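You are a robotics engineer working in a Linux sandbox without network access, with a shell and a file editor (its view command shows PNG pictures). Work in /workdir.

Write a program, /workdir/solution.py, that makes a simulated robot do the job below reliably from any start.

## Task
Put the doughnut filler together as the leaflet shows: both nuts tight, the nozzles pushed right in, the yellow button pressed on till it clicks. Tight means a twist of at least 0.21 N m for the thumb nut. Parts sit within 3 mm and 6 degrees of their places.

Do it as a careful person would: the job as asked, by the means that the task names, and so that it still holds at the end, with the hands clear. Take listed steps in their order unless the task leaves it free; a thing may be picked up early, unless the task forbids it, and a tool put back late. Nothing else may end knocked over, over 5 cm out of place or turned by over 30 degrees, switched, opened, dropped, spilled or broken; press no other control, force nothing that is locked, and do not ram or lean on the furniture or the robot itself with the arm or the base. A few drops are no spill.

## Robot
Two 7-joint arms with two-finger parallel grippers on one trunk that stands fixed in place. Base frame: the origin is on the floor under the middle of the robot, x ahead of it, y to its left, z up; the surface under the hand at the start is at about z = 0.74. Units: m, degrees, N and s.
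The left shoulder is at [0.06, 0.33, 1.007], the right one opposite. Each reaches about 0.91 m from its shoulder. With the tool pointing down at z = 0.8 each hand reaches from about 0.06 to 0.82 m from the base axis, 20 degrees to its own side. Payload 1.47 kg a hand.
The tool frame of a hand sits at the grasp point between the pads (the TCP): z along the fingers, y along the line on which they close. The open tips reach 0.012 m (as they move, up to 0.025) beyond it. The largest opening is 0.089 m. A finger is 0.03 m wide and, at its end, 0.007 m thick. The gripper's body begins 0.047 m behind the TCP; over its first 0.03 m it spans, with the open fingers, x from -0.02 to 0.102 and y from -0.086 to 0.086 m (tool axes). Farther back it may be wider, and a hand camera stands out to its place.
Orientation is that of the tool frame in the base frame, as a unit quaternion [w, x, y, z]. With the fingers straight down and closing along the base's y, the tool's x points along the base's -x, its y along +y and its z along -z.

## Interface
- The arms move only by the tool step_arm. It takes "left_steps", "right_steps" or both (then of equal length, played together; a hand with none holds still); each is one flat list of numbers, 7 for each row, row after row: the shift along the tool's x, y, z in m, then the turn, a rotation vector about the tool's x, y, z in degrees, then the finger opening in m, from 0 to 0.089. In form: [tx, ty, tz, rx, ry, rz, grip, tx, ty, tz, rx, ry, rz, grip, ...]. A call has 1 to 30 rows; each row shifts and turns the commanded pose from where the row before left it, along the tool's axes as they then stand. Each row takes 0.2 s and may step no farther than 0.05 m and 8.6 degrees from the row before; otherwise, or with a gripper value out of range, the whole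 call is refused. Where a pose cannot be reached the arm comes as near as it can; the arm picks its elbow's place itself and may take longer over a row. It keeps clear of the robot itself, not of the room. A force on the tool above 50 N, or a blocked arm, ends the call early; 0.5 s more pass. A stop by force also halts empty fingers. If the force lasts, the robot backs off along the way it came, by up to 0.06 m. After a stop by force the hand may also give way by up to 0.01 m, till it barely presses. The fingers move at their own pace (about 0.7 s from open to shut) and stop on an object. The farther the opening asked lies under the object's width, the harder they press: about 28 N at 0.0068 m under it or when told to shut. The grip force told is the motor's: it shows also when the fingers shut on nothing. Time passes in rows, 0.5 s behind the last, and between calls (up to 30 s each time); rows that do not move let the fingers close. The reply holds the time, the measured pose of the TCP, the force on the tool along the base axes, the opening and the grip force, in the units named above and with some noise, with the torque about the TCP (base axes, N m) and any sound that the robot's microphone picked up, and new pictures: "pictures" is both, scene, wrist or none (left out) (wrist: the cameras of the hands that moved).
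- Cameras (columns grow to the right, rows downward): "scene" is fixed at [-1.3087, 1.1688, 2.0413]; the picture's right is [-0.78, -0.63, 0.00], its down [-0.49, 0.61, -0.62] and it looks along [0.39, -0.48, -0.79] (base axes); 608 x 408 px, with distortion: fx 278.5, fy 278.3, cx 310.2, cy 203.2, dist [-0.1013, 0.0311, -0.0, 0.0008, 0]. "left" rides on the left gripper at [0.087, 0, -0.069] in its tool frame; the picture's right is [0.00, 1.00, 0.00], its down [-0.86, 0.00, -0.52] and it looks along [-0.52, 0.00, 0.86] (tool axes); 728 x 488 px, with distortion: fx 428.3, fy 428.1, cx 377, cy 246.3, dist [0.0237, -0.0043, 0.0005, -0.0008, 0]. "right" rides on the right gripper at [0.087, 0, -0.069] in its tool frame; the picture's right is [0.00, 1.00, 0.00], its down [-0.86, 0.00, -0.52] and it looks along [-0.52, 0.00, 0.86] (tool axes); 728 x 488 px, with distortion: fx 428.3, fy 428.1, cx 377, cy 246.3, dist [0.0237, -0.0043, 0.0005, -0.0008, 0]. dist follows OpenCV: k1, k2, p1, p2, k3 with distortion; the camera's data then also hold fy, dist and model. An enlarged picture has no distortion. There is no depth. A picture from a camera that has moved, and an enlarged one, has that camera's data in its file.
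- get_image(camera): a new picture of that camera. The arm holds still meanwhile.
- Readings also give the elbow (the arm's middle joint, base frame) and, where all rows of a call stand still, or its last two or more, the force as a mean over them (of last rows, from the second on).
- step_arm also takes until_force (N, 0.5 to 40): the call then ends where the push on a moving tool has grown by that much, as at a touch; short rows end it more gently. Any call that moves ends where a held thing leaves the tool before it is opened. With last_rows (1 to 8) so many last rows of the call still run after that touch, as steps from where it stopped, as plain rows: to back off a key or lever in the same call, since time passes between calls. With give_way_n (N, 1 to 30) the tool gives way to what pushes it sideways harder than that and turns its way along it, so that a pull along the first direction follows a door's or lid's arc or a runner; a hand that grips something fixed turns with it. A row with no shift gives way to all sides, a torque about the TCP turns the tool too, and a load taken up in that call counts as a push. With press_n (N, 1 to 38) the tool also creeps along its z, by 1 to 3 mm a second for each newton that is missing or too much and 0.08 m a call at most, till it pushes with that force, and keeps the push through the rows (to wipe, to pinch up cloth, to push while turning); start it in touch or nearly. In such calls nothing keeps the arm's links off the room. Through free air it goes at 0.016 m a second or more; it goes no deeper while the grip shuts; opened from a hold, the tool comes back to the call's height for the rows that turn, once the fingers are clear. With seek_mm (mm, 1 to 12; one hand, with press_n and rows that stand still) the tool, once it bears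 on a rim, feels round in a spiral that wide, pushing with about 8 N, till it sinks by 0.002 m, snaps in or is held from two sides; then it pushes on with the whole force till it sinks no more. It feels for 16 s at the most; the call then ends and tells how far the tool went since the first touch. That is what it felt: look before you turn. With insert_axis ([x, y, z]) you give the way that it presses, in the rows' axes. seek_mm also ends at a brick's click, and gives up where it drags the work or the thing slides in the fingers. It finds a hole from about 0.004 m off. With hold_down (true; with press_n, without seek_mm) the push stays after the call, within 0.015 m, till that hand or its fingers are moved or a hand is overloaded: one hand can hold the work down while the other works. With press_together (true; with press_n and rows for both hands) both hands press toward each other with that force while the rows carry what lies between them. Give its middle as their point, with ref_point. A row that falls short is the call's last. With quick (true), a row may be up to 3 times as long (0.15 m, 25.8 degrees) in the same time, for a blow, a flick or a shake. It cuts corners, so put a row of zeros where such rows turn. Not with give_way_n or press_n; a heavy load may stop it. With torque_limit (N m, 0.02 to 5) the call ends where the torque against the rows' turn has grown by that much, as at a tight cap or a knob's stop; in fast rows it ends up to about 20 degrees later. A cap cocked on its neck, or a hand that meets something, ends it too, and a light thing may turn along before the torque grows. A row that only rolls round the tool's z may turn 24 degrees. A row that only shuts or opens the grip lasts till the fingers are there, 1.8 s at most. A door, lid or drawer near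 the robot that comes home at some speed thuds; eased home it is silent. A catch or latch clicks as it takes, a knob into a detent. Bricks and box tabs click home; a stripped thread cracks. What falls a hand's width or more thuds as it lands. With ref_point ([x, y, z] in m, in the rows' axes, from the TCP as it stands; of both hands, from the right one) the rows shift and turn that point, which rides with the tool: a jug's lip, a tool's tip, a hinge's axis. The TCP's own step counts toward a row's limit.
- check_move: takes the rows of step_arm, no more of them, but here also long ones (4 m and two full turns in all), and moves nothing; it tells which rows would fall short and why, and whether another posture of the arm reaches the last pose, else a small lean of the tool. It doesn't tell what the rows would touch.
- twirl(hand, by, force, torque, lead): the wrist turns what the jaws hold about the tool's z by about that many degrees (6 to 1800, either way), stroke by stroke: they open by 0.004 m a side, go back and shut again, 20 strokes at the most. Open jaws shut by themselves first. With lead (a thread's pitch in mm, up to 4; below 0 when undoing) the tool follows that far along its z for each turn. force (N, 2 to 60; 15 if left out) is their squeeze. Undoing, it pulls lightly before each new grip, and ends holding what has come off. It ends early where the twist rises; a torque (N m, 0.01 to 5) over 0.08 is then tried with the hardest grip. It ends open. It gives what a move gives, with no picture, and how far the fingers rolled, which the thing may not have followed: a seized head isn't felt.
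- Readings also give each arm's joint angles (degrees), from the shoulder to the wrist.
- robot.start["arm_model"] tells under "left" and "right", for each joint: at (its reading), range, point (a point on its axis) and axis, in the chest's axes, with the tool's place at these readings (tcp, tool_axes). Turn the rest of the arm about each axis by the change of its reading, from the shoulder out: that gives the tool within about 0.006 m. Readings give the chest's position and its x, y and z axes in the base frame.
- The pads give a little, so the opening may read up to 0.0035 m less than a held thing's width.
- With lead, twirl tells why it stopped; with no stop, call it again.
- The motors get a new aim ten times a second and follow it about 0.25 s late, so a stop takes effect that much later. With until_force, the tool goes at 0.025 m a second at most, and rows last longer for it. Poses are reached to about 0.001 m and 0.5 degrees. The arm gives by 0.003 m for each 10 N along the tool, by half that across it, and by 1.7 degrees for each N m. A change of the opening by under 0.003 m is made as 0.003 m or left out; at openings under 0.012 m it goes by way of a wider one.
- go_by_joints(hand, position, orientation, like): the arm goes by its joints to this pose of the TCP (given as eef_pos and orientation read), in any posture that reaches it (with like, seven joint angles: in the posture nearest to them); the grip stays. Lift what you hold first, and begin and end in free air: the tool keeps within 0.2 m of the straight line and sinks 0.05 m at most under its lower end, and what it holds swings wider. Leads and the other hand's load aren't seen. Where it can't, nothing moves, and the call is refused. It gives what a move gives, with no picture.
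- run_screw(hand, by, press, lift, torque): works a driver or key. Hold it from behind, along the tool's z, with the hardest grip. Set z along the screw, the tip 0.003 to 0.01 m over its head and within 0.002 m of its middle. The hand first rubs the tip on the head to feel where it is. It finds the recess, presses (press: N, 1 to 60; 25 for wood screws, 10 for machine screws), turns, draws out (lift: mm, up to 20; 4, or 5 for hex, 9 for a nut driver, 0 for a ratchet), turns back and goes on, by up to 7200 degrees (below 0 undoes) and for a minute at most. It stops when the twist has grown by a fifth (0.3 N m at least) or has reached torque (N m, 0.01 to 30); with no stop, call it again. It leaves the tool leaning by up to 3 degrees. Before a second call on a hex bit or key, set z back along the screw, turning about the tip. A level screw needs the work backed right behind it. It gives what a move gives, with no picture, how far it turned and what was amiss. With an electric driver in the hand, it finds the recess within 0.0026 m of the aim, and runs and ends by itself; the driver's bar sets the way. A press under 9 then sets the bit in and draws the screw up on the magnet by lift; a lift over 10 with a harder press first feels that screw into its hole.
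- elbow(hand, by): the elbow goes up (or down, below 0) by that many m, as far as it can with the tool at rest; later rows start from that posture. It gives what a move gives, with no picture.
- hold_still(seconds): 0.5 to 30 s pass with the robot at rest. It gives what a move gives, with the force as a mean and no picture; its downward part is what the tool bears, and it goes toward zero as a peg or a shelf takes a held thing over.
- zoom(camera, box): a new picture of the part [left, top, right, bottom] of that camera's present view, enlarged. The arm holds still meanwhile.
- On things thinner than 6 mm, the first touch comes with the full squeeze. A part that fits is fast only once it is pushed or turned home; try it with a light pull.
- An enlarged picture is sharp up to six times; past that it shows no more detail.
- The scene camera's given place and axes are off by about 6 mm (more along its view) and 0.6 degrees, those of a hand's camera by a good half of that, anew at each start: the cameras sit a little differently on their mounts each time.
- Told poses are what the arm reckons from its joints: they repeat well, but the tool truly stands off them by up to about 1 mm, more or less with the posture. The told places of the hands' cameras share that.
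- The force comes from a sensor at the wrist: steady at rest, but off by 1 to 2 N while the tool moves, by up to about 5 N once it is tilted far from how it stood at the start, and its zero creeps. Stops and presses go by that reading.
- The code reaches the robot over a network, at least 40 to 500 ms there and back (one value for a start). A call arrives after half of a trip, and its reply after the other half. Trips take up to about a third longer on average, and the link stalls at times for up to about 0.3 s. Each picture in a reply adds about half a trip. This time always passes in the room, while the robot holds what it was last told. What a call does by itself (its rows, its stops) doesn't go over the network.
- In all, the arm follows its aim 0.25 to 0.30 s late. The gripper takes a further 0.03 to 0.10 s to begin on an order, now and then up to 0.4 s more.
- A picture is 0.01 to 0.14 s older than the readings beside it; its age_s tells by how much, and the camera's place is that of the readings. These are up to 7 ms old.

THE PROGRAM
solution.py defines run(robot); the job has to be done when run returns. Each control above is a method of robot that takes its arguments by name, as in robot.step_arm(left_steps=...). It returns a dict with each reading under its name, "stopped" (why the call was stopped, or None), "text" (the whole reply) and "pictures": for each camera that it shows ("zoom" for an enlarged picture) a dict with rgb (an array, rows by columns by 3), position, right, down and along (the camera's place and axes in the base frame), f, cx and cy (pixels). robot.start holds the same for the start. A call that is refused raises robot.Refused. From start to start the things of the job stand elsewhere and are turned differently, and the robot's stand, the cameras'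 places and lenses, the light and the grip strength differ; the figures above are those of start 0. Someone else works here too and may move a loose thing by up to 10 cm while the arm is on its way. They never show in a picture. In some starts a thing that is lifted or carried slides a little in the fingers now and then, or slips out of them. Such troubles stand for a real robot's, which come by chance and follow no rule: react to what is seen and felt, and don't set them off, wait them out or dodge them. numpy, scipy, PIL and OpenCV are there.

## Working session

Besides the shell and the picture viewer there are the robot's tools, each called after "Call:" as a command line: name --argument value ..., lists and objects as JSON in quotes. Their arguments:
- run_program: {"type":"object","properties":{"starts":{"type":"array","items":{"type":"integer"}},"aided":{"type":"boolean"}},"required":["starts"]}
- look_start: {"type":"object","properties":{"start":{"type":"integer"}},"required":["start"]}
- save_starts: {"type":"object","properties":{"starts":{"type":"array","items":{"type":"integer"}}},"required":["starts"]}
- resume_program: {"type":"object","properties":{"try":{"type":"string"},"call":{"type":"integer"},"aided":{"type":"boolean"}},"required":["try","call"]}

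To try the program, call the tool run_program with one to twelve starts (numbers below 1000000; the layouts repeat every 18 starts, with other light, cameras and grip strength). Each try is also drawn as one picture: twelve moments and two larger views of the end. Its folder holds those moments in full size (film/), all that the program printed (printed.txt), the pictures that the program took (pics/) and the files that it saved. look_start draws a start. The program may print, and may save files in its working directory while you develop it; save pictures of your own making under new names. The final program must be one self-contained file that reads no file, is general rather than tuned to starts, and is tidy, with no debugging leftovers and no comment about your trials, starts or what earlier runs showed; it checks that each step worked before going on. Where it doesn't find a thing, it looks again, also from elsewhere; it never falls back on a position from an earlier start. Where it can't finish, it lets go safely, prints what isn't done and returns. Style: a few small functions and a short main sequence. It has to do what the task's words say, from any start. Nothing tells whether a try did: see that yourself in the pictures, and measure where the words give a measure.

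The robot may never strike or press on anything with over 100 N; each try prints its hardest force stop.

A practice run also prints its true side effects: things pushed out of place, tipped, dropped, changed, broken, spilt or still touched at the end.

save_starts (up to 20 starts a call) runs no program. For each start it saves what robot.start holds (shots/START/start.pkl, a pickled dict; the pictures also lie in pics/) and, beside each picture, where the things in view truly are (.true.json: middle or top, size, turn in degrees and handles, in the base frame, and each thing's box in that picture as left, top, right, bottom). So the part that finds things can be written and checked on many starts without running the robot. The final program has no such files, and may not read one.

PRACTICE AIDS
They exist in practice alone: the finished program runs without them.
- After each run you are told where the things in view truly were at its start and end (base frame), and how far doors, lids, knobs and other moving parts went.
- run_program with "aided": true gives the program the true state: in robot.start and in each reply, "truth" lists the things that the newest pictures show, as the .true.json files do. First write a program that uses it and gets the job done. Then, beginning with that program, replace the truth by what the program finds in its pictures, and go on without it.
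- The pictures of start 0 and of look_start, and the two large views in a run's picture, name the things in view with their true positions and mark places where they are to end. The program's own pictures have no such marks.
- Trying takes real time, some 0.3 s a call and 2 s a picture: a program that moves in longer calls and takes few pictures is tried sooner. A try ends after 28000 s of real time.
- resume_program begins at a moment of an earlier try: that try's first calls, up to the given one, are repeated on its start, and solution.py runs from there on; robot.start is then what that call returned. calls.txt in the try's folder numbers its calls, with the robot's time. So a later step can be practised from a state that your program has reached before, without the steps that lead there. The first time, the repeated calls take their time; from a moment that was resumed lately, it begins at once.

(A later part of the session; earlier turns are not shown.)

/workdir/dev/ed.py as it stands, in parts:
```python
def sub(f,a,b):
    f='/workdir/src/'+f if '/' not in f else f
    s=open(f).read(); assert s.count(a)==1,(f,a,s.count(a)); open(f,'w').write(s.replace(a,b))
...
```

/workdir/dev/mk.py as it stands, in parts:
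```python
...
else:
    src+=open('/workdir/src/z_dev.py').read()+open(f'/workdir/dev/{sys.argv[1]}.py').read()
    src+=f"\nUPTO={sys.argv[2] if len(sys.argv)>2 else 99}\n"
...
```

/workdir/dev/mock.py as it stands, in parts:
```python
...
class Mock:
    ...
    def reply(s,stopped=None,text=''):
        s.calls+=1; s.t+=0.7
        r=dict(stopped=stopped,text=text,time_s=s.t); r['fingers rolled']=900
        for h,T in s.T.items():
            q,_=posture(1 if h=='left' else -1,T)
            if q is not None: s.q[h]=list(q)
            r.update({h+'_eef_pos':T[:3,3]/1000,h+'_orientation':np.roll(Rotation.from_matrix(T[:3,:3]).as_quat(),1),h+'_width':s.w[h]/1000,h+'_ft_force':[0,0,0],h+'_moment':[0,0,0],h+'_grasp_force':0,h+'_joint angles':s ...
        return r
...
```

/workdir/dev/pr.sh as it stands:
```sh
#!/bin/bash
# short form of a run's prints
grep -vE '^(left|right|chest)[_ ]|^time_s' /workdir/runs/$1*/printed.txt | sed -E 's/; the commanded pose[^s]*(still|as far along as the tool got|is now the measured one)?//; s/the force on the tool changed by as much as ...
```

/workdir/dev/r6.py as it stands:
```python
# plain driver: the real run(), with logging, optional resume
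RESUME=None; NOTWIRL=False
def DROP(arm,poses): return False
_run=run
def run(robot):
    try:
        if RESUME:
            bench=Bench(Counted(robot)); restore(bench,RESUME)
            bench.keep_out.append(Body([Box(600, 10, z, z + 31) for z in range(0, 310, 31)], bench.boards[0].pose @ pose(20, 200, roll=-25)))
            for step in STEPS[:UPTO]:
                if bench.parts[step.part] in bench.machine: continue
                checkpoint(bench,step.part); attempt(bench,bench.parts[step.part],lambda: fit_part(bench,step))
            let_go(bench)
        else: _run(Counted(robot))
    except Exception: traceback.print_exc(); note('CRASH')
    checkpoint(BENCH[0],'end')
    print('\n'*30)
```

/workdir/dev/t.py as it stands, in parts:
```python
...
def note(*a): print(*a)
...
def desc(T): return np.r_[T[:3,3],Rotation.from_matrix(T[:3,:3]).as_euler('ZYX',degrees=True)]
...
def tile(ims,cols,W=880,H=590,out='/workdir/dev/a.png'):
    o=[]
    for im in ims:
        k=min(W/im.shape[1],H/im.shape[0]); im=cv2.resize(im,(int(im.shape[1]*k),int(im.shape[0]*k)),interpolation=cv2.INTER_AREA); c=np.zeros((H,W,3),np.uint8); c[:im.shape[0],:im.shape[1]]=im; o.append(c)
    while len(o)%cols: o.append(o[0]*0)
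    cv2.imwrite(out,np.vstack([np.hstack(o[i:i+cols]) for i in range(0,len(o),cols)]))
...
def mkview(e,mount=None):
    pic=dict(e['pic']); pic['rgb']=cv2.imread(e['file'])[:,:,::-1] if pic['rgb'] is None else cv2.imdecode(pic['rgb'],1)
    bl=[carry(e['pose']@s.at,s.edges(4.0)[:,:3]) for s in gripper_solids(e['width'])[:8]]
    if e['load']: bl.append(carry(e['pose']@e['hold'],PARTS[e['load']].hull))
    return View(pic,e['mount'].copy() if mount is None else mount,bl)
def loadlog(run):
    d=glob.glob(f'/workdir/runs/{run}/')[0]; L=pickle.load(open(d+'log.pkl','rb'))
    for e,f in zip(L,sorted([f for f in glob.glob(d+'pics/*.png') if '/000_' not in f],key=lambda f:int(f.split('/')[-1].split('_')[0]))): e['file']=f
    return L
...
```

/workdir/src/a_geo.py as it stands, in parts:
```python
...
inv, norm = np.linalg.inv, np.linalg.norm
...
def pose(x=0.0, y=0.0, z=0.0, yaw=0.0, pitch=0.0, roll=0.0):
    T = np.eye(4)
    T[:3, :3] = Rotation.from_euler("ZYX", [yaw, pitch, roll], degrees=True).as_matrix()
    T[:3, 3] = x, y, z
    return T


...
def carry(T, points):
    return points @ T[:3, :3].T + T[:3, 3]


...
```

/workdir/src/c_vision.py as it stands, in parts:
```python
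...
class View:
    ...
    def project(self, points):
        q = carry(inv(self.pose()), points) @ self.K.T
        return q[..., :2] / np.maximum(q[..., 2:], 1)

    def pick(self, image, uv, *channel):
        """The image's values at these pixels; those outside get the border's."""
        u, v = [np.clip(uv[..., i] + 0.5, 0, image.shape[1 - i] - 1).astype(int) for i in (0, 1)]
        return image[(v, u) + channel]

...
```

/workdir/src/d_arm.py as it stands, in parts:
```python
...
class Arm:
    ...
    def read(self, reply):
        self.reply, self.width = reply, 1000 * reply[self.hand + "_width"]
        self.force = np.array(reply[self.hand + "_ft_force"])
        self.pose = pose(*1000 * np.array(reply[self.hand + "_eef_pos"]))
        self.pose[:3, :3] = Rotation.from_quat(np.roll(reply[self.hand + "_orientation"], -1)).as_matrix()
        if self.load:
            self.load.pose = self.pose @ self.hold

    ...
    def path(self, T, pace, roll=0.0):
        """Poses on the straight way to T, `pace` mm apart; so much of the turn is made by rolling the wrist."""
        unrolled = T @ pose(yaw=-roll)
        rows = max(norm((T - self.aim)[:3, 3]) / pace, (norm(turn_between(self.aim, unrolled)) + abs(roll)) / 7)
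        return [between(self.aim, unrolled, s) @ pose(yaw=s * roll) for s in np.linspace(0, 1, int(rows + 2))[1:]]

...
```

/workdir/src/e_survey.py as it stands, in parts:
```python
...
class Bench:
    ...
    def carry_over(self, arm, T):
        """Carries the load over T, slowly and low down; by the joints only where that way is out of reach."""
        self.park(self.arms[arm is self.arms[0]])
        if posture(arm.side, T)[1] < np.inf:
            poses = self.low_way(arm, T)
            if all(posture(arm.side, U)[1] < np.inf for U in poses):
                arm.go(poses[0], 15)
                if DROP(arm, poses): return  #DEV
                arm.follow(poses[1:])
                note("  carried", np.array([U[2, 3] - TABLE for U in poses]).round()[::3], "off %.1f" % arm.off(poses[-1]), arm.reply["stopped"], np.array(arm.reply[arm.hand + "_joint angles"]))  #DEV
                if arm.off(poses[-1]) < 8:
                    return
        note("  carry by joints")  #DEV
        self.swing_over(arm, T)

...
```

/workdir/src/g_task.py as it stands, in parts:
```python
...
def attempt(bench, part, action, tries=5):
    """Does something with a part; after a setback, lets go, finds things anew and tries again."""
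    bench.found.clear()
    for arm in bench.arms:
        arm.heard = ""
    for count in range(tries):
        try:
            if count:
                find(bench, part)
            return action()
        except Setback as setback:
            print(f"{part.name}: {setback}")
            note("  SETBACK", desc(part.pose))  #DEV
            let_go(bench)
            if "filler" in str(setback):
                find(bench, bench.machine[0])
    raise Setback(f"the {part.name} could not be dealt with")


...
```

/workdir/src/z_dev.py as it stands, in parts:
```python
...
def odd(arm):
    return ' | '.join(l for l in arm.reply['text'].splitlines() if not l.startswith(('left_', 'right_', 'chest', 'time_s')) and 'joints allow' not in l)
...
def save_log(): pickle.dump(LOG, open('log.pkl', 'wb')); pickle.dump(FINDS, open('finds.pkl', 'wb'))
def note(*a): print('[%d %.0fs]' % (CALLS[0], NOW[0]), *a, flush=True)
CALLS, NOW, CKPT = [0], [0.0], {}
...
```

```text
truly, parts that move: cream mailer left front ear turns from 90 (shut) to 0 (open) degrees: -0 at the start, -0 to -0 on the way, -0 at the end; cream mailer front wall turns from 90 (shut) to 0 (open) degrees: 0 at the start, 0 to 0 on the way, 0 at the end
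 983s]   find 0.35 0.34 [ 763.13 -444.09  814.68] [-142.22   15.12    3.18] -1.7
[336 1019s]   find known hopper [82, 83, 84, 85] [0.89 0.1  0.04]
[336 1019s]   FIND hopper 0.89 round [ 806.69 -360.6 ] at [ 747.56 -451.57  813.  ] [ 0. -0.  0.]
[339 1027s] pick hopper right lean 15 view 86 q 0.75 moved [-0.28  0.36  0.   -0.    0.    0.  ]
[342 1031s]   gripped 6.8 27.2 force [ 0.7 -0.7  0. ] off [ 0.04  0.82 -0.27 -0.06  0.19 -0.08]
[343 1032s]   held view 87 q 0.57 side [-0.    1.87 -0.    0.01 -0.    0.  ] seen [ 0.22  0.54 -0.39  0.17 -0.12  0.48]
[344 1034s]   lifted 6.8 force [ 0.8 -0.1 -2.7]
[346 1041s]   carried [182. 182. 182. 191. 191. 248. 323. 359. 359. 359.] off 0.6 None [ 20.8  41.1  14.   45.  -10.5  79.7   4.1]
[347 1042s]   machine view [88] q 0.50 moved [-0.17  0.4   0.45 -0.19]
[347 1042s]   host q 0.62 moved [ 0.   -0.28  0.   -0.09]
[347 1042s]   hold view 88 q 0.40 0.79 slid 1.0 [-0.54  0.63  0.57  0.17  0.1   0.53]
[349 1045s]   machine view [88, 89] q 0.52 moved [ 0.13 -0.01  0.1   0.07]
[349 1045s]   host q 0.63 moved [-0.01  0.14 -0.   -0.03]
[349 1045s]   hold view 89 q 0.45 0.75 slid 1.0 [-0.2   0.74  0.18  0.18  0.08  0.51]
[351 1050s]   lowered False short 0.1 off [-0.52  0.31 -0.14 -0.31 -0.1   0.02] [ 0.5 -0.1  0.1] [-0.15, 0.11, -0.03] 
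[354 1053s]   machine view [90] q 0.41 moved [-0.43 -0.24  0.   -0.07]
[354 1053s]   placed view [90] q 0.88 misfit [1.55 0.43 0.07]
[354 1053s] == lid 01:14:45 cpu 74
[355 1055s]   go: off by 2.2
[359 1062s] pick lid right lean 15 view 91 q 0.40 moved [-0.34 -0.27  0.   -0.    0.    0.  ]
[362 1066s]   gripped 27.900000000000002 19.4 force [ 0.9  0.  -0.3] off [ 0.57  0.05 -0.46 -0.22  0.02 -0.12]
[363 1067s]   held view 92 q 0.46 side [-0.   -0.01 -0.   -0.12 -0.   -0.  ] seen [ 1.   -0.03 -1.87 -0.01 -0.54 -0.02]
[364 1070s]   lifted 27.900000000000002 force [ 0.8  0.  -1. ]
[366 1076s]   carried [ 93. 143. 205. 263. 313. 313. 313.] off 1.1 None [27.4 39.   7.4 51.7 -6.7 74.7  7.1]
[367 1077s]   machine view [93] q 0.57 moved [ 0.4   0.06  0.38 -0.01]
[367 1077s]   host q nan moved [-0.  0. -0. -0.]
[367 1077s]   hold view 93 q 0.30 0.42 slid 0.5 [-0.15  0.26 -0.26 -0.    0.15 -0.07]
[369 1080s]   lowered False short -1.5 off [0.01 0.73 0.   0.   0.07 0.03] [1.  0.5 0.9] [-0.02, 0.15, -0.04] 
[372 1085s]   machine view [94] q 0.30 moved [-0.09  0.2  -0.11  0.07]
[372 1085s]   placed view [94] q 0.62 misfit [0.73 1.02 0.27]
[374 1088s] == end 01:15:20 cpu 76

start 47: the program ran to its end; ended at 1062 s after 360 calls; force stops 0; side effects: none; picture: runs/021_start47/film.png
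truly, at the start (base frame, m): doughnut filler base middle [0.399, 0.001, 0.804], turned 3.0 degrees; drip pan middle [0.323, -0.238, 0.772], turned -97.0 degrees; pump block middle [0.537, 0.262, 0.783], turned -84.0 degrees; green sleeve middle [0.384, -0.376, 0.778], turned -97.0 degrees; gasket middle [0.35, 0.241, 0.771], turned -84.0 degrees; head plate middle [0.442, 0.251, 0.782], turned -84.0 degrees; custard hopper middle [0.539, -0.386, 0.817], turned -97.0 degrees; hopper lid middle [0.557, -0.247, 0.78], turned -97.0 degrees; plunger middle [0.45, -0.334, 0.792], turned -97.0 degrees; filling nozzle middle [0.609, 0.34, 0.779], turned 6.0 degrees; filling nozzle middle [0.623, 0.213, 0.779], turned 6.0 degrees; thumb nut middle [0.405, -0.208, 0.77], turned -97.0 degrees; thumb nut middle [0.396, -0.282, 0.77], turned -97.0 degrees; plunger button middle [0.458, -0.255, 0.776], turned -97.0 degrees; drying board middle [0.444, -0.303, 0.751], turned -97.0 degrees; drying board middle [0.478, 0.255, 0.761], turned -84.0 degrees
truly, at the end (base frame, m): doughnut filler base middle [0.399, 0.001, 0.804], turned 3.0 degrees; drip pan middle [0.401, -0.038, 0.778], turned 2.0 degrees; pump block middle [0.397, 0.042, 0.821], turned 3.0 degrees; red valve middle [0.363, 0.04, 0.839], turned 170.0 degrees; green sleeve middle [0.437, 0.044, 0.842], turned 20.0 degrees; gasket middle [0.397, 0.041, 0.843], turned 3.0 degrees; head plate middle [0.398, 0.041, 0.857], turned 3.0 degrees; custard hopper middle [0.363, 0.039, 0.924], turned -27.0 degrees; hopper lid middle [0.364, 0.04, 1.007], turned 93.0 degrees; plunger middle [0.437, 0.044, 0.874], turned -102.0 degrees; filling nozzle middle [0.431, -0.01, 0.812], turned 3.0 degrees; filling nozzle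 middle [0.368, -0.013, 0.812], turned 4.0 degrees; thumb nut middle [0.475, 0.045, 0.868], turned -14.0 degrees; plunger button middle [0.437, 0.044, 0.925], turned -147.0 degrees; checked napkin middle [0.392, 0.583, 0.758], its own corners [[0.468, 0.646, 0.741], [0.397, 0.59, 0.741], [0.441, 0.477, 0.741], [0.281, 0.631, 0.741]], 29% lying open; drying board middle [0.478, 0.255, 0.761], turned -84.0 degrees
 6.0 28.0 force [-0.8  1.1  0.3] off [ 0.09 -0.31  0.05  0.07 -0.1  -0.21]
[321 989s]   held view 81 q 0.74 side [-0.    0.5  -0.   -0.79 -0.    0.  ] seen [ 0.2   0.13 -0.48  0.   -0.1  -0.06]
[322 990s]   lifted 6.0 force [-0.4  0.8 -2.3]
[324 998s]   carried [182. 182. 191. 191. 182. 182. 203. 248. 323. 323.] off 0.6 None [ 22.6   9.2  29.4  91.3  -4.8  80.4 -69.4]
[325 999s]   machine view [82] q 0.46 moved [-0.15  0.4   0.19 -0.11]
[325 999s]   host q 0.72 moved [ 0.03 -0.05  0.   -0.01]
[325 999s]   hold view 82 q 0.52 0.70 slid 0.9 [-0.24 -0.1   0.16 -0.01 -0.02 -0.33]
[327 1002s]   machine view [82, 83] q 0.44 moved [-0.03 -0.    0.23 -0.01]
[327 1002s]   host q 0.72 moved [ 0.01 -0.02  0.   -0.01]
[327 1002s]   hold view 83 q 0.51 0.70 slid 0.9 [-0.17 -0.26  0.26  0.   -0.03 -0.36]
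[329 1006s]   lowered True short 14.7 off [ 0.    1.29  0.    0.13  0.01 -0.1 ] [-0.3  0.9 -2.1] [-0.07, -0.12, 0.03] 
[331 1010s]     peck 3 0 0.0
[333 1013s]     peck -3 0 -0.0
[335 1016s]     peck 0 2.5 -2.9
[337 1020s]     peck 0 -2.5 8.1
[337 1020s]   pecked False short 6.6 off [-0.19 -1.42 -0.    0.13 -0.04 -0.26] [-0.3  1.2 -1.7] [-0.12, -0.13, 0.02] 
[338 1021s]   lowered False short -0.0 off [-0.07 -1.23 -0.    0.13  0.01 -0.1 ] [0.  1.2 1.7] [-0.16, -0.02, 0.03] 
[341 1025s]   machine view [84] q 0.36 moved [-0.05  0.03 -0.31 -0.07]
[341 1025s]   placed view [84] q 0.81 misfit [0.94 0.06 0.24]
[341 1025s] == lid 01:13:33 cpu 48
[345 1036s] pick lid right lean 0 view 85 q 0.46 moved [-0.87  0.47  0.    0.   -0.   -0.  ]
[348 1041s]   gripped 27.599999999999998 26.9 force [-0.2  0.8  0.3] off [ 0.38  0.5  -0.13  0.22  0.   -0.26]
[349 1042s]   held view 86 q 0.42 side [-0.    0.01 -0.   -0.04 -0.   -0.  ] seen [ 0.47  0.27 -2.35 -0.05 -0.05 -0.1 ]
[350 1044s]   lifted 27.599999999999998 force [-0.3  0.9 -0.4]
[352 1051s]   carried [ 94.  78.  78. 113. 188. 263. 313. 313. 313. 313.] off 0.5 None [ 25.9   1.8  25.5 100.   -1.1  78.4 -11.1]
[353 1052s]   machine view [87] q 0.48 moved [ 0.03 -0.07 -0.51  0.02]
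[353 1052s]   host q 0.75 moved [ 0.02 -0.03  0.   -0.  ]
[353 1052s]   hold view 87 q 0.29 0.36 slid 0.4 [ 0.35 -0.04  0.19  0.01 -0.24 -0.07]
[355 1056s]   lowered False short -0.6 off [ 0.3   0.24  0.   -0.01  0.07 -0.06] [-0.3  1.5  0.8] [-0.16, -0.07, 0.02] 
[358 1060s]   machine view [88] q 0.46 moved [-0.1  -0.18 -0.3   0.07]
[358 1060s]   placed view [88] q 0.54 misfit [0.94 1.08 0.63]
[360 1062s] == end 01:14:18 cpu 50

start 49: the program ran to its end; ended at 78 s after 28 calls; force stops 0; side effects: none; picture: runs/021_start49/film.png
truly, at the start (base frame, m): doughnut filler base middle [0.451, -0.006, 0.804], turned -89.0 degrees; drip pan middle [0.288, -0.245, 0.772], turned -91.0 degrees; pump block middle [0.56, 0.329, 0.783], turned -91.0 degrees; green sleeve middle [0.364, -0.377, 0.778], turned -91.0 degrees; gasket middle [0.372, 0.332, 0.771], turned -91.0 degrees; head plate middle [0.464, 0.331, 0.782], turned -91.0 degrees; custard hopper middle [0.519, -0.37, 0.817], turned -91.0 degrees; hopper lid middle [0.522, -0.23, 0.78], turned -91.0 degrees; plunger middle [0.425, -0.328, 0.792], turned -91.0 degrees; filling nozzle middle [0.641, 0.397, 0.779], turned -1.0 degrees; filling nozzle middle [0.639, 0.27, 0.779], turned -1.0 degrees; thumb nut middle [0.367, -0.207, 0.77], turned -91.0 degrees; thumb nut middle [0.366, -0.282, 0.77], turned -91.0 degrees; plunger button middle [0.424, -0.248, 0.776], turned -91.0 degrees; drying board middle [0.5, 0.33, 0.761], turned -91.0 degrees; drying board middle [0.415, -0.298, 0.751], turned -91.0 degrees
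truly, at the end (base frame, m): doughnut filler base middle [0.451, -0.006, 0.804], turned -89.0 degrees; drip pan middle [0.288, -0.245, 0.772], turned -91.0 degrees; pump block middle [0.56, 0.329, 0.783], turned -91.0 degrees; gasket middle [0.372, 0.332, 0.771], turned -91.0 degrees; head plate middle [0.464, 0.331, 0.782], turned -91.0 degrees; custard hopper middle [0.519, -0.37, 0.817], turned -91.0 degrees; hopper lid middle [0.522, -0.23, 0.78], turned -91.0 degrees; filling nozzle middle [0.641, 0.397, 0.779], turned -1.0 degrees; filling nozzle middle [0.639, 0.27, 0.779], turned -1.0 degrees; checked napkin middle [0.392, 0.583, 0.758], its own corners [[0.469, 0.646, 0.741], [0.398, 0.59, 0.741], [0.441, 0.477, 0.741], [0.282, 0.631, 0.741]], 29% lying open; drying board middle [0.5, 0.33, 0.761], turned -91.0 degrees
Not finished: the drying boards were not found. Still to be fitted: pan, block, valve, sleeve, gasket, plate, nut 1, nut 2, nozzle 1, nozzle 2, plunger, button, hopper, lid.
[28 78s] == end 00:46:13 cpu 1

start 50: the program ran to its end; ended at 1003 s after 357 calls; force stops 0; side effects: none; picture: runs/021_start50/film.png
truly, at the start (base frame, m): doughnut filler base middle [0.545, 0.025, 0.804], turned -29.0 degrees; drip pan middle [0.41, -0.213, 0.772], turned -89.0 degrees; pump block middle [0.624, 0.312, 0.783], turned -93.0 degrees; red valve middle [0.416, -0.343, 0.775], turned -89.0 degrees; green sleeve middle [0.491, -0.341, 0.778], turned -89.0 degrees; gasket middle [0.436, 0.321, 0.771], turned -93.0 degrees; head plate middle [0.528, 0.317, 0.782], turned -93.0 degrees; custard hopper middle [0.657, -0.461, 0.781], turned 177.0 degrees; hopper lid middle [0.642, -0.188, 0.78], turned -89.0 degrees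; plunger middle [0.55, -0.29, 0.792], turned -89.0 degrees; filling nozzle middle [0.707, 0.378, 0.779], turned -3.0 degrees; filling nozzle middle [0.701, 0.25, 0.779], turned -3.0 degrees; thumb nut middle [0.487, -0.171, 0.77], turned -89.0 degrees; thumb nut middle [0.489, -0.246, 0.77], turned -89.0 degrees; plunger button middle [0.546, -0.21, 0.776], turned -89.0 degrees; drying board middle [0.539, -0.26, 0.751], turned -89.0 degrees
truly, at the end (base frame, m): doughnut filler base middle [0.545, 0.025, 0.804], turned -29.0 degrees; drip pan middle [0.526, -0.009, 0.778], turned 151.0 degrees; pump block middle [0.564, 0.06, 0.821], turned -29.0 degrees; red valve middle [0.533, 0.076, 0.839], turned 46.0 degrees; green sleeve middle [0.6, 0.041, 0.842], turned 91.0 degrees; gasket middle [0.564, 0.061, 0.843], turned -29.0 degrees; head plate middle [0.565, 0.06, 0.857], turned -28.0 degrees; hopper lid middle [0.536, 0.076, 1.007], turned -74.0 degrees; plunger middle [0.6, 0.041, 0.874], turned -149.0 degrees; filling nozzle middle [0.566, -0.003, 0.812], turned -28.0 degrees; filling nozzle middle [0.509, 0.028, 0.812], turned -29.0 degrees; thumb nut middle [0.496, 0.098, 0.868], turned -47.0 degrees; thumb nut middle [0.632, 0.023, 0.868], turned -142.0 degrees; plunger button middle [0.6, 0.041, 0.925], turned -73.0 degrees; checked napkin middle [0.492, 0.583, 0.758], its own corners [[0.568, 0.646, 0.741], [0.497, 0.59, 0.741], [0.541, 0.477, 0.741], [0.381, 0.631, 0.741]], 29% lying open
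s]   gripped 7.6 27.5 force [-0.2 -0.6 -0.4] off [-0.06 -0.67  0.19  0.05 -0.01  0.38]
[315 935s]   held view 81 q 0.37 side [-0.    2.5  -0.   -1.64 -0.   -0.  ] seen [ 1.    0.04 -1.79  0.03 -1.83  0.05]
[316 936s]   lifted 7.2 force [-1.2 -0.1 -2.5]
[319 946s]   carried [105. 109. 115. 130. 146. 151. 157. 189. 239. 314. 319. 322.] off 0.7 None [-20.5  13.7  60.5 103.8  -9.6  39.7  -2.9]
[320 946s]   machine view [82] q 0.51 moved [-0.21 -0.75 -0.18 -0.01]
[320 946s]   host q 0.54 moved [ 0.74  0.19  0.   -0.03]
[320 946s]   hold view 82 q 0.10 0.57 slid 8.5 [-2.59 -0.21  3.82 -0.11  2.87 -0.14]
[322 949s]   machine view [82, 83] q 0.50 moved [ 0.    0.14 -0.22 -0.03]
[322 949s]   host q 0.50 moved [0.14 0.01 0.   0.03]
[322 949s]   hold view 83 q 0.36 0.75 slid 4.8 [-1.07 -0.63  2.36  0.61  0.51  1.23]
[324 952s]   lowered True short 15.8 off [-0.18 -0.35 -0.09 -0.17  0.07  0.01] [-0.3 -0.5 -2. ] [0.02, -0.1, 0.03] 
[326 956s]     peck 3 0 2.7
[328 959s]     peck -3 0 -0.2
[330 962s]     peck 0 2.5 -0.1
[332 965s]     peck 0 -2.5 -0.2
[334 968s]     peck 3 2.5 7.9
[334 968s]   pecked False short 7.9 off [2.22 2.34 1.11 0.01 0.1  0.34] [-0.4 -0.6 -2.5] [0.06, -0.13, 0.03] 
[335 970s]   lowered False short -1.9 off [ 2.47  2.34  1.24 -0.08 -0.01  0.41] [-0.8 -0.7 -1.9] [0.06, -0.14, 0.03] 
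[338 973s]   machine view [84] q 0.48 moved [-0.1  -0.14 -0.13 -0.18]
[338 973s]   placed view [84] q 0.83 misfit [ 0.65 -0.19  0.34]
[338 973s] == lid 01:13:10 cpu 61
[342 980s] pick lid right lean 0 view 85 q 0.28 moved [ 0.1  -0.26  0.    0.   -0.    0.  ]
[345 984s]   gripped 27.599999999999998 22.5 force [ 0.1 -0.1  0.4] off [ 0.63 -0.38 -0.23 -0.11  0.11 -0.03]
[346 985s]   held view 86 q 0.37 side [-0.   -1.09 -0.   -0.22 -0.    0.  ] seen [ 1.05  0.36 -2.48  0.06 -0.64 -0.24]
[347 987s]   lifted 27.599999999999998 force [-0.2 -0.1 -0.5]
[349 993s]   carried [ 94.  89. 164. 239. 314. 314. 314. 320.] off 0.4 None [33.9 31.2 10.7 59.4 -5.7 89.7 -3.3]
[350 994s]   machine view [87] q 0.47 moved [0.26 0.5  0.07 0.17]
[350 994s]   host q 0.67 moved [ 0.16  0.23 -0.    0.  ]
[350 994s]   hold view 87 q 0.26 0.39 slid 1.3 [ 0.13  0.47 -0.48  0.09  0.6   0.21]
[352 997s]   lowered False short -1.7 off [ 0.05 -0.28 -0.   -0.08 -0.05 -0.12] [-0.1 -0.2  0.1] [0.04, 0.01, 0.03] 
[355 1000s]   machine view [88] q 0.37 moved [-0.31 -0.13 -0.05 -0.13]
[355 1000s]   placed view [88] q 0.56 misfit [0.73 0.31 0.74]
[357 1003s] == end 01:13:44 cpu 63

start 51: the program ran to its end; ended at 1087 s after 384 calls; force stops 0; side effects: none; picture: runs/021_start51/film.png
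truly, at the start (base frame, m): doughnut filler base middle [0.558, -0.036, 0.804], turned -144.0 degrees; drip pan middle [0.436, -0.27, 0.772], turned -90.0 degrees; pump block middle [0.643, 0.267, 0.783], turned -82.0 degrees; red valve middle [0.438, -0.4, 0.775], turned -90.0 degrees; green sleeve middle [0.513, -0.4, 0.778], turned -90.0 degrees; gasket middle [0.457, 0.24, 0.771], turned -82.0 degrees; head plate middle [0.548, 0.253, 0.782], turned -82.0 degrees; custard hopper middle [0.668, -0.391, 0.817], turned -90.0 degrees; hopper lid middle [0.669, -0.251, 0.78], turned -90.0 degrees; plunger middle [0.573, -0.351, 0.792], turned -90.0 degrees; filling nozzle middle [0.712, 0.347, 0.779], turned 8.0 degrees; filling nozzle middle [0.731, 0.221, 0.779], turned 8.0 degrees; thumb nut middle [0.514, -0.23, 0.77], turned -90.0 degrees; thumb nut middle [0.513, -0.305, 0.77], turned -90.0 degrees; plunger button middle [0.572, -0.271, 0.776], turned -90.0 degrees; drying board middle [0.563, -0.321, 0.751], turned -90.0 degrees
truly, at the end (base frame, m): doughnut filler base middle [0.558, -0.036, 0.804], turned -145.0 degrees; drip pan middle [0.535, -0.003, 0.778], turned -144.0 degrees; pump block middle [0.58, -0.069, 0.821], turned -145.0 degrees; red valve middle [0.608, -0.048, 0.839], turned 96.0 degrees; green sleeve middle [0.549, -0.092, 0.842], turned -130.0 degrees; gasket middle [0.58, -0.068, 0.843], turned -145.0 degrees; head plate middle [0.582, -0.068, 0.857], turned -145.0 degrees; custard hopper middle [0.61, -0.049, 0.924], turned -86.0 degrees; hopper lid middle [0.61, -0.049, 1.007], turned -145.0 degrees; plunger middle [0.549, -0.092, 0.874], turned 126.0 degrees; filling nozzle middle [0.523, -0.043, 0.812], turned -144.0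 degrees; filling nozzle middle [0.575, -0.006, 0.812], turned -144.0 degrees; thumb nut middle [0.645, -0.023, 0.868], turned 124.0 degrees; thumb nut middle [0.518, -0.114, 0.868], turned -96.0 degrees; plunger button middle [0.549, -0.092, 0.925], turned 51.0 degrees; checked napkin middle [0.542, 0.533, 0.758], its own corners [[0.619, 0.596, 0.741], [0.548, 0.54, 0.741], [0.591, 0.427, 0.741], [0.432, 0.581, 0.741]], 29% lying open
-0.19 -0.01 -0.    0.08 -0.46]
[314 977s]   lowered True short 15.4 off [-0.31  0.72  0.    0.2   0.12  0.23] [ 0.6  1.2 -1.7] [-0.22, 0.1, -0.01] 
[316 980s]     peck 3 0 0.0
[318 984s]     peck -3 0 0.1
[320 986s]     peck 0 2.5 -2.6
[322 990s]     peck 0 -2.5 -0.1
[324 992s]     peck 3 2.5 -2.7
[326 995s]     peck 3 -2.5 -2.6
[328 998s]     peck -3 2.5 -3.0
[330 1001s]     peck -3 -2.5 0.3
[332 1004s]     peck 6 0 -2.7
[334 1007s]     peck -6 0 -2.8
[336 1010s]     peck 6 2.5 -2.8
[338 1012s]     peck 6 -2.5 -2.9
[340 1015s]     peck -6 2.5 -2.6
[342 1018s]     peck -6 -2.5 -2.7
[342 1018s]   pecked True short 18.1 off [-6.99 -2.32  0.01  0.2   0.25  0.05] [ 0.4  1.2 -1.3] [-0.21, 0.15, 0.01] 
[343 1019s]   lowered True short 18.1 off [-6.99 -2.32  0.01  0.29  0.25  0.05] [ 0.5  1.3 -1.2] [-0.24, 0.13, 0.0] 
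[345 1023s]     peck 3 0 2.9
[347 1026s]     peck -3 0 0.1
[349 1029s]     peck 0 2.5 0.1
[351 1032s]     peck 0 -2.5 -0.0
[353 1036s]     peck 3 2.5 -0.1
[355 1039s]     peck 3 -2.5 -0.1
[357 1042s]     peck -3 2.5 -0.0
[359 1045s]     peck -3 -2.5 -0.2
[361 1049s]     peck 6 0 8.1
[361 1049s]   pecked False short 10.0 off [-0.38 -2.16 -0.    0.2  -0.03 -0.15] [ 0.6  1.1 -1.6] [-0.21, 0.17, 0.01] 
[362 1050s]   lowered False short -0.0 off [-0.25 -1.91 -0.    0.19 -0.07  0.1 ] [-0.4  0.9  2.1] [-0.19, 0.1, 0.0] 
[365 1054s]   machine view [77] q 0.51 moved [0.05 0.03 0.08 0.03]
[365 1054s]   placed view [77] q 0.86 misfit [0.86 0.41 0.15]
[365 1054s] == lid 01:16:21 cpu 39
[369 1063s] pick lid right lean 0 view 78 q 0.40 moved [-0.3  -0.51  0.   -0.   -0.    0.  ]
[372 1067s]   gripped 27.7 27.4 force [0.5 1.  0.8] off [ 0.46  0.16 -1.13 -0.09 -0.02  0.26]
[373 1068s]   held view 79 q 0.39 side [-0.    0.04 -0.   -0.01 -0.   -0.  ] seen [ 0.53 -0.11 -2.33 -0.    0.08  0.08]
[374 1070s]   lifted 27.7 force [ 0.4  1.1 -0.1]
[376 1076s]   carried [133. 208. 283. 314. 314. 314. 320.] off 0.7 None [ 29.6  31.9  -4.   57.9   1.8  90.3 141. ]
[377 1077s]   machine view [80] q 0.55 moved [-0.2  -0.14  0.26 -0.1 ]
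[377 1077s]   host q 0.78 moved [-0. -0. -0. -0.]
[377 1077s]   hold view 80 q 0.34 0.38 slid 0.8 [ 0.03  0.    0.29 -0.   -0.56 -0.09]
[379 1080s]   lowered False short -1.2 off [-0.28 -0.44  0.   -0.24  0.1   0.1 ] [0.2 1.1 0. ] [-0.17, 0.04, 0.01] 
[382 1084s]   machine view [81] q 0.50 moved [ 0.24  0.15  0.05 -0.01]
[382 1084s]   placed view [81] q 0.59 misfit [0.19 0.65 0.44]
[384 1087s] == end 01:16:53 cpu 41
```

```bash
cd /workdir; for r in runs/021_*; do grep -B1 -h -E "^[a-z0-9 ]+: " $r/printed.txt | grep -v '^--' | sed "s/^/${r##*start} /" | cut -c1-150; done | head -70; grep -h -E "relay|pull" runs/021_*/printed.txt | cut -c1-140
```

```text
36 [263 931s] pick button right lean 0 view 66 q 0.01 moved [-0.29  2.42 -0.    0.    0.    0.  ]
36 button: the button is not where it was
37 [176 577s]   twirled stops so far: 1 | stopped: the arm was blocked (arm near the robot's body); the commanded pose is now the measured one | finge
37 nut 2: the nut 2 did not get tight (the arm was blocked (arm near the robot's body); the commanded pose is now the measured one)
37 [269 926s] pick button right lean 0 view 68 q 0.01 moved [ 0.05 -0.31 -0.    0.   -0.   -0.  ]
37 button: the button is not where it was
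39 [266 836s]   held view 63 q 0.35 side [ 0.    0.03 -0.    0.01 -0.    0.  ] seen [ 0.25  0.05  0.03  0.   -1.06  0.03]
39 button: the button slipped out of the fingers
40 [579 1496s]   pecked True short 17.0 off [-12.91  -5.02   0.17   0.02  -0.1   -0.17] [ 0.   0.1 -2.4] [0.04, -0.04, -0.01] 
40 hopper: the hopper does not go on
40 [632 1613s]   machine view [122] q 0.22 moved [-0.37 -0.07 -0.86 -0.09]
40 lid: the filler is not where it was
41 [37 129s]   gripped 58.3 27.6 force [-1.  -0.3  0.8] off [0.41 0.35 0.13 0.14 0.11 0.4 ]
41 base: the base slipped out of the fingers
43 [112 285s]   gripped 4.8 0.0 force [ 0.2 -0.6  0. ] off [ 0.68  0.88  0.71 -0.05 -0.05  0.06]
43 valve: the valve is not between the fingers
44 [75 191s] pick block left lean 0 view 23 q 0.04 moved [ 2.25 -3.05 -0.    0.19  0.    0.  ]
44 block: the block is not where it was
44 [171 388s]   lifted 56.0 force [-0.5  0.1 -2.4]
44 plate: the plate slipped out of the fingers
44 [367 1043s] pick hopper right lean 15 view 88 q 0.06 moved [ 4.65  2.59  0.   -0.   -0.   -0.  ]
44 hopper: the hopper is not where it was
44 [589 1414s]   pecked True short 21.7 off [-8.43 -5.06 -8.35 -0.1   0.34 -0.2 ] [ 1.   1.  -0.5] [-0.08, 0.03, -0.03] 
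44 hopper: the hopper does not go on
44 [692 1605s]   carry by joints
44 lid: the lid slipped out of the fingers
44 [816 2061s]   FIND lid 0.63 round [ 591.36 -101.71] at [ 599.55 -204.25  783.11] [173.93   0.   144.  ]
44 lid: no hand can bring the lid to its place
44 [823 2098s]   FIND lid 0.64 round [ 599.55 -204.25] at [ 599.38 -204.21  783.11] [174.69  -0.   144.  ]
44 lid: no hand can bring the lid to its place
44 [830 2133s]   FIND lid 0.62 round [ 599.38 -204.21] at [ 599.26 -204.33  783.11] [175.35  -0.   144.  ]
44 lid: no hand can bring the lid to its place
44 [837 2167s]   FIND lid 0.62 round [ 599.26 -204.33] at [ 599.16 -204.3   783.11] [175.26   0.   144.  ]
44 lid: no hand can bring the lid to its place
46 [97 231s] pick sleeve right lean 0 view 30 q 0.19 moved [-0.54 -0.64  0.   -0.    0.    0.  ]
46 sleeve: the sleeve is not where it was
46 [319 964s] pick hopper right lean 15 view 78 q 0.03 moved [ 2.66 -3.27  0.   -0.    0.    0.  ]
46 hopper: the hopper is not where it was
47 [77 198s]   gripped 3.9 0.0 force [ 0.3  0.  -0.6] off [0.04 0.29 0.12 0.12 0.01 0.11]
47 valve: the valve is not between the fingers
50 [291 867s] pick hopper right lean 0 view 72 q 0.05 moved [ 3.76 -0.21  0.   -0.    0.    0.  ]
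50 hopper: the hopper is not where it was
[31 88s] pull room 64.52105682987667 {0: 0}
[31 72s] pull room 19.61773931311498 {0: 0}
[31 69s] pull room 90.99568523738557 {0: 0}
[45 108s] pull room 41.15862188117979 {0: 0}
[230 790s] relay to [750.02 743.52 771.5  135.    55.   -90.  ]
[31 86s] pull room 109.63579196261972 {0: 5, 15: 3, 30: 1, 45: 0}
[48 153s] pull room 72.76792444994877 {0: 1, 15: 0}
[55 196s]   pulled None [16.2 -1.6 -1.8] 58.1 [-4.72  9.79  1.93  0.31  0.04  1.22]
[66 218s] pull room 51.20385783562779 {0: 0}
[31 78s] pull room 72.07738127186153 {0: 5, 15: 3, 30: 1, 45: 0}
[38 121s]   pulled None [16.  -1.3  0.9] 57.6 [-6.49  7.83  4.5  -1.33  0.67  1.28]
[49 141s] pull room 35.15875799711134 {0: 1, 15: 0}
[56 172s]   pulled None [16.4 -1.8 -1.3] 58.0 [-6.86  6.97  2.9  -0.52  0.52  0.8 ]
[67 191s] pull room 14.94300027726014 {0: 0}
[31 73s] pull room 56.598303648493065 {0: 1, 15: 1, 30: 0}
[38 112s]   pulled None [12.7  3.3  0.4] 58.0 [ 2.41 11.25 -0.61  1.43 -0.42  1.62]
[49 135s] pull room 25.284512622099655 {0: 0}
[31 73s] pull room 48.36149689061914 {0: 0}
[31 76s] pull room 28.760472943121215 {0: 0}
[31 71s] pull room 89.3849351974377 {0: 0}
[31 77s] pull room 58.706210031605664 {0: 0}
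```

```bash
cd /workdir; cat > /tmp/v.py <<'E'
exec(open('/workdir/dev/t.py').read())
L=loadlog('021_start49'); V=[mkview(e) for e in L]
ims=[v.rgb[::-1,::-1,::-1] for v in V[:6]]
tile(ims,3,500,335)
for v in V[:6]:
    hsv=cv2.cvtColor(np.float32(v.rgb),cv2.COLOR_RGB2HSV); u=v.project(np.array([[415,-298,762.],[500,330,762],[520,-180,762],[600,230,762]])).astype(int)
    print([hsv[b,a] for a,b in u if 0<a<728 and 0<b<488], v.rgb.mean((0,1)))
E
python3 /tmp/v.py
```

```text
[array([213.1 ,   0.33,  87.  ], dtype=float32), array([210.  ,   0.29, 112.  ], dtype=float32)] [96.45 90.58 81.8 ]
[array([221.25,   0.14, 116.  ], dtype=float32), array([212.31,   0.21, 125.  ], dtype=float32)] [104.49  96.87  87.16]
[array([33.33,  0.43, 21.  ], dtype=float32), array([34.29,  0.33, 21.  ], dtype=float32)] [91.46 80.44 70.68]
[array([223.64,   0.12,  95.  ], dtype=float32), array([210.  ,   0.22, 135.  ], dtype=float32)] [89.69 85.16 75.19]
[array([320.  ,   0.02, 176.  ], dtype=float32), array([ 25.71,   0.21, 102.  ], dtype=float32)] [90.74 86.5  75.84]
[array([209.23,   0.34, 116.  ], dtype=float32), array([25.71,  0.21, 68.  ], dtype=float32)] [120.24 104.42  82.12]
```

View /workdir/dev/a.png

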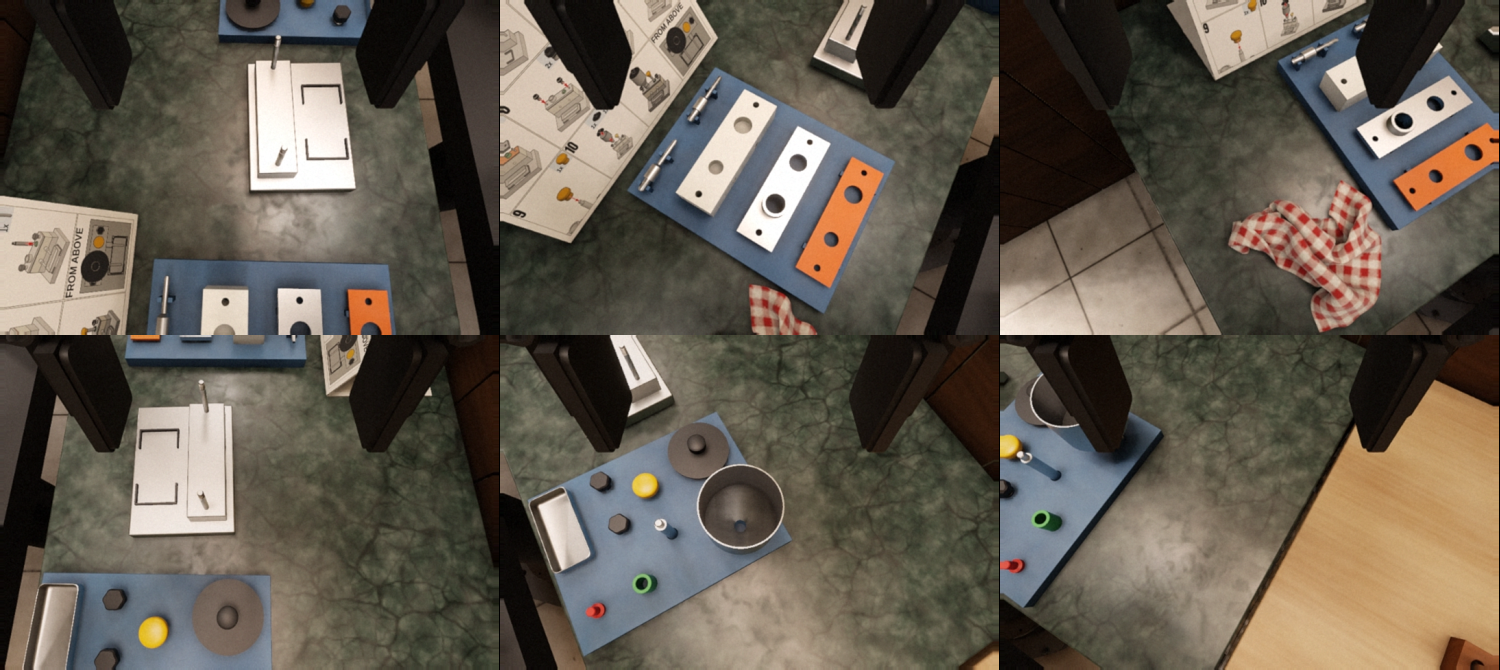

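```bash
cd /workdir; p(){ dev/pr.sh 021_start$1 ${4:-170} | sed -n "/== $2/,/== $3/p" | grep -vE "  find |peck [-0-9]"; }; p 43 valve sleeve | head -9; p 47 valve sleeve | head -9; p 37 "nut 2" "nozzle 1" 330 | sed -n '9,22p'; p 39 button hopper | head -9;  p 44 plate "nut 1" | head -9; p 44 lid end | head -14
```

```text
[104 267s] == valve 00:53:17 cpu 107
[109 281s] pick valve right lean 15 view 31 q 0.76 moved [ 0.09 -0.08  0.    0.   -0.    0.  ]
[112 285s]   gripped 4.8 0.0 force [ 0.2 -0.6  0. ] off [ 0.68  0.88  0.71 -0.05 -0.05  0.06]
valve: the valve is not between the fingers
[112 285s]   SETBACK [ 570.43 -323.18  762.    -86.02    0.     -0.  ]
[131 330s]   FIND valve 0.94 round [ 570.43 -323.18] at [ 632.4  -285.29  775.  ] [-0. -0. -0.]
[134 342s] pick valve right lean 15 view 39 q 0.74 moved [0.31 0.05 0.   0.   0.   0.  ]
[137 347s]   gripped 12.0 20.3 force [-0.3 -0.4  0.3] off [ 0.6   0.05  0.17  0.02  0.02 -0.14]
[138 348s]   held view 40 q 0.28 side [ 0.    0.18  0.   -0.21  0.   -0.  ] seen [-0.26 -0.02 -0.04  0.    0.54 -0.  ]
[69 182s] == valve 00:49:12 cpu 21
[74 193s] pick valve right lean 0 view 23 q 0.79 moved [-0.14  0.12  0.    0.   -0.    0.  ]
[77 198s]   gripped 3.9 0.0 force [ 0.3  0.  -0.6] off [0.04 0.29 0.12 0.12 0.01 0.11]
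valve: the valve is not between the fingers
[77 198s]   SETBACK [ 309.52 -367.32  762.    -97.32    0.      0.  ]
[96 245s]   FIND valve 0.94 round [ 309.52 -367.32] at [ 398.99 -345.13  775.  ] [0. 0. 0.]
[99 253s] pick valve right lean 0 view 31 q 0.77 moved [ 0.05 -0.01  0.    0.   -0.   -0.  ]
[102 258s]   gripped 12.0 17.0 force [ 0.4  0.4 -0.3] off [ 0.03  0.24 -0.18 -0.21  0.02 -0.16]
[103 259s]   held view 32 q 0.21 side [-0.    0.31 -0.    0.   -0.   -0.  ] seen [ 0.13 -0.04 -0.93 -0.    0.45  0.01]
[173 455s]   lowered True short 0.3 off [ 0.16  0.38  0.   -0.07 -0.1   0.26] [-0.6 -0.1  0.3] [0.03, -0.09, 0.0] 
[174 527s]   twirled fingers rolled: 530.0 | strokes: 4 at [1.  0.2 0.4] 88.8 [-1.2  0.3  0.2]
[176 577s]   twirled stops so far: 1 | stopped: the arm was blocked (arm near the robot's body) | fingers rolled: 180.0 | strokes: 2 at [ 3.   1.  13.8] 88.4 [-0.3 -0.5 -0.1]
nut 2: the nut 2 did not get tight (the arm was blocked (arm near the robot's body))
[176 577s]   SETBACK [ 296.59 -328.18  860.5  -150.76    0.22   -0.16]
[184 592s]   FIND nut 2 0.62 round [ 296.56 -328.25] at [ 296.58 -328.59  873.32] [160.45  -0.65   0.38]
[187 603s] pick nut 2 right lean 1 view 49 q 0.47 moved [ 0.05  0.02 -0.   -1.3  -0.01 -0.01]
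[190 608s]   gripped 28.9 28.2 force [-0.8 -0.1 -0.1] off [-0.13 -0.1   0.47 -0.11  0.13  0.05]
[191 680s]   twirled stops so far: 1 | fingers rolled: 720.0 | strokes: 5 at [ 0.5  0.1 -2.3] 88.4 [-0.4 -0.3  0.2]
[193 748s]   twirled stops so far: 1 | fingers rolled: 560.0 | strokes: 4 at [ 0.   0.7 -4. ] 88.4 [-0.8 -0.1  0. ]
[195 790s]   twirled stops so far: 1 | fingers rolled: 135.0 | strokes: 3 | stopped: the twist at the wrist rose to the torque asked for at [ 0.   0.2 -4.7] 64.69999999999999 [-1.1 -0.2 -0.3]
[197 792s]   machine view [50] q 0.58 moved [-0.64 -0.58 -0.03  0.09]
[197 792s]   placed view [50] q 0.28 misfit [0.99 1.98 1.8 ]
[204 806s]   machine view [50, 51, 52, 53] q 0.55 moved [ 0.91  0.73  0.48 -0.07]
[258 824s] == button 01:13:18 cpu 35
[262 831s] pick button right lean 0 view 62 q 0.62 moved [-0.2  0.4  0.  -0.  -0.  -0. ]
[265 835s]   gripped 37.400000000000006 27.4 force [0.3 0.  0.2] off [-0.07 -0.04  0.18 -0.12 -0.21  0.15]
[266 836s]   held view 63 q 0.35 side [ 0.    0.03 -0.    0.01 -0.    0.  ] seen [ 0.25  0.05  0.03  0.   -1.06  0.03]
button: the button slipped out of the fingers
[267 838s]   SETBACK [ 588.99 -357.75  792.1   -88.1    -0.      0.  ]
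[277 856s]   FIND button 0.65 round [ 588.99 -357.75] at [ 571.88 -357.43  778.08] [-93.15   0.    65.  ]
[280 872s] pick button right lean 50 view 67 q 0.47 moved [-0.28  0.14 -0.29 -0.09 -0.2   0.  ]
[283 876s]   gripped 37.1 27.5 force [-0.8  1.9  0.7] off [ 0.3  -0.5   0.46 -0.05 -0.05  0.08]
[162 374s] == plate 00:55:20 cpu 90
[166 382s] pick plate left lean 0 view 47 q 0.64 moved [-0.62 -0.07  0.   -0.01  0.    0.  ]
[169 386s]   gripped 56.0 24.6 force [-1.  -0.1  1. ] off [-0.16  0.2   0.21 -0.14 -0.    0.  ]
[170 387s]   held view 48 q 0.70 side [-0.    0.61 -0.    0.16 -0.   -0.  ] seen [ 0.26 -0.08 -0.77 -0.14  0.06  0.09]
[171 388s]   lifted 56.0 force [-0.5  0.1 -2.4]
plate: the plate slipped out of the fingers
[173 391s]   SETBACK [650.16 292.82 858.5  -76.9    0.12   0.34]
[183 410s]   FIND plate 0.73 round [650.09 292.78] at [655.58 331.85 782.6 ] [-84.26  -0.09   0.89]
[186 430s] pick plate left lean 1 view 52 q 0.78 moved [-0.46  0.06 -0.    0.02  0.    0.  ]
[681 1583s] == lid 01:29:41 cpu 174
[685 1592s] pick lid right lean 30 view 112 q 0.43 moved [-0.41 -0.12  0.   -0.    0.    0.  ]
[688 1597s]   gripped 27.5 19.6 force [ 0.8  0.5 -1. ] off [-0.72  0.35 -0.04  0.1  -0.06  0.11]
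[689 1597s]   held view 113 q 0.50 side [-0.    0.42 -0.    1.55  0.    0.  ] seen [ 1.19  0.22 -1.92 -0.15 -0.42 -0.32]
[690 1599s]   lifted 27.5 force [ 0.7  0.7 -2. ]
[692 1605s]   carried [ 92.  76. 122. 197. 261. 311. 311. 311.] off 23.1 None [28.8 27.5 13.3 75.9 -7.6 46.7 -1.9]
[692 1605s]   carry by joints
lid: the lid slipped out of the fingers
[693 1607s]   SETBACK [ 617.16  141.23 1050.7   -61.05   -0.05   -0.05]
[712 1661s]   FIND lid 0.31 round [617.17 141.25] at [ 616.01  142.77 1015.87] [ 0.  0. -0.]
[729 1727s]   FIND lid 0.31 round [611.62  90.53] at [ 616.9   141.98 1015.87] [ 0. -0. -0.]
[746 1793s]   FIND lid 0.32 round [761.62  90.53] at [ 617.7   141.85 1015.87] [-0. -0. -0.]
[763 1859s]   FIND lid 0.31 round [461.62  90.53] at [ 617.81  142.71 1015.87] [-0. -0.  0.]
[780 1927s]   FIND lid 0.32 round [591.54 257.58] at [ 616.    142.74 1015.87] [ 0.  0. -0.]
```

```bash
cd /workdir; python3 - <<'E'
exec(open('/workdir/dev/ed.py').read())
sub('z_dev.py',"def note(*a): print('[%d %.0fs]' % (CALLS[0], NOW[0]), *a, flush=True)","NOTES = []\ndef note(*a):\n    if not NOTES: NOTES.append(open('notes.txt', 'w'))\n    print('[%d %.0fs]' % (CALLS[0], NOW[0]), *a, flush=True, file=NOTES[0])")
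sub('g_task.py','''note("  SETBACK", desc(part.pose))''','''note("SETBACK", setback, desc(part.pose))''')
sub('e_survey.py','''arm.reply["stopped"], np.array(arm.reply[arm.hand + "_joint angles"]))''','''odd(arm), np.array(arm.reply[arm.hand + "_joint angles"]))''')
E
sed -i "/print('\\\\n'\*30)/d" dev/r6.py; tail -3 dev/r6.py
cat > dev/pr.sh <<'E'
#!/bin/bash
# short form of a run's notes: pr.sh run from to [width]
d=$(ls -d /workdir/runs/$1); f=$d/notes.txt; [ -f $f ] || f=$d/printed.txt
sed -n "/== ${2:-survey}/,/== ${3:-end}/p" $f | grep -vE '^(left|right|chest)[_ ]|^time_s|  find ' | sed -E 's/; the commanded pose[^s]*(still|as far along as the tool got|is now the measured one)?//; s/the force on the tool changed by as much as was asked/FORCE/; s/ now lies on the row.s line, as far along as the tool got//; s/ +/ /g' | cut -c1-${4:-170}
E
cat > /tmp/b.py <<'E'
exec(open('/workdir/dev/t.py').read())
import os
for d in sorted(glob.glob('/workdir/runs/0[12][0-9]_*')):
    r=d.split('/')[-1]
    if r[:3] not in('016','017','018','021') or not os.path.exists(d+'/log.pkl'): continue
    L=loadlog(r); S=[e for e in L if e['boards'][0] is None]
    if not S: continue
    done=[e for e in L if e['boards'][0] is not None]
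    if done: B=done[0]['boards']; 
    else: B=[pose(500,330,740,-91),pose(415,-298,740,-91)]
    x,y=np.mgrid[250:800:8,-600:600:8]; P=np.c_[x.ravel(),y.ravel(),np.full(x.size,762.)]
    e=np.min([np.maximum(abs(carry(inv(T),P)[:,0])-125,abs(carry(inv(T),P)[:,1])-165) for T in B],0)
    on,off=[],[]
    for v in map(mkview,S[:6]):
        rgb=np.log(cv2.blur(v.rgb,(3,3))+8.0); rgb-=np.median(rgb[v.open>0],0); uv=v.project(P); o=v.pick(v.open,uv)>0; c=v.pick(rgb,uv)
        b=np.minimum(c[:,2]-c[:,0],2*(c[:,2]-c[:,1])); on+=list(b[o&(e<-5)]); off+=list(b[o&(e>25)])
    print(r,'on',np.percentile(on,[30,40,50,70]),'off',np.percentile(off,[50,90,99]))
E
python3 /tmp/b.py
```

```text
        else: _run(Counted(robot))
    except Exception: traceback.print_exc(); note('CRASH')
    checkpoint(BENCH[0],'end')Traceback (most recent call last):
  File "/tmp/b.py", line 14, in <module>
    for v in map(mkview,S[:6]):
             ~~~^^^^^^^^^^^^^^
  File "<string>", line 26, in mkview
KeyError: 'file'
```

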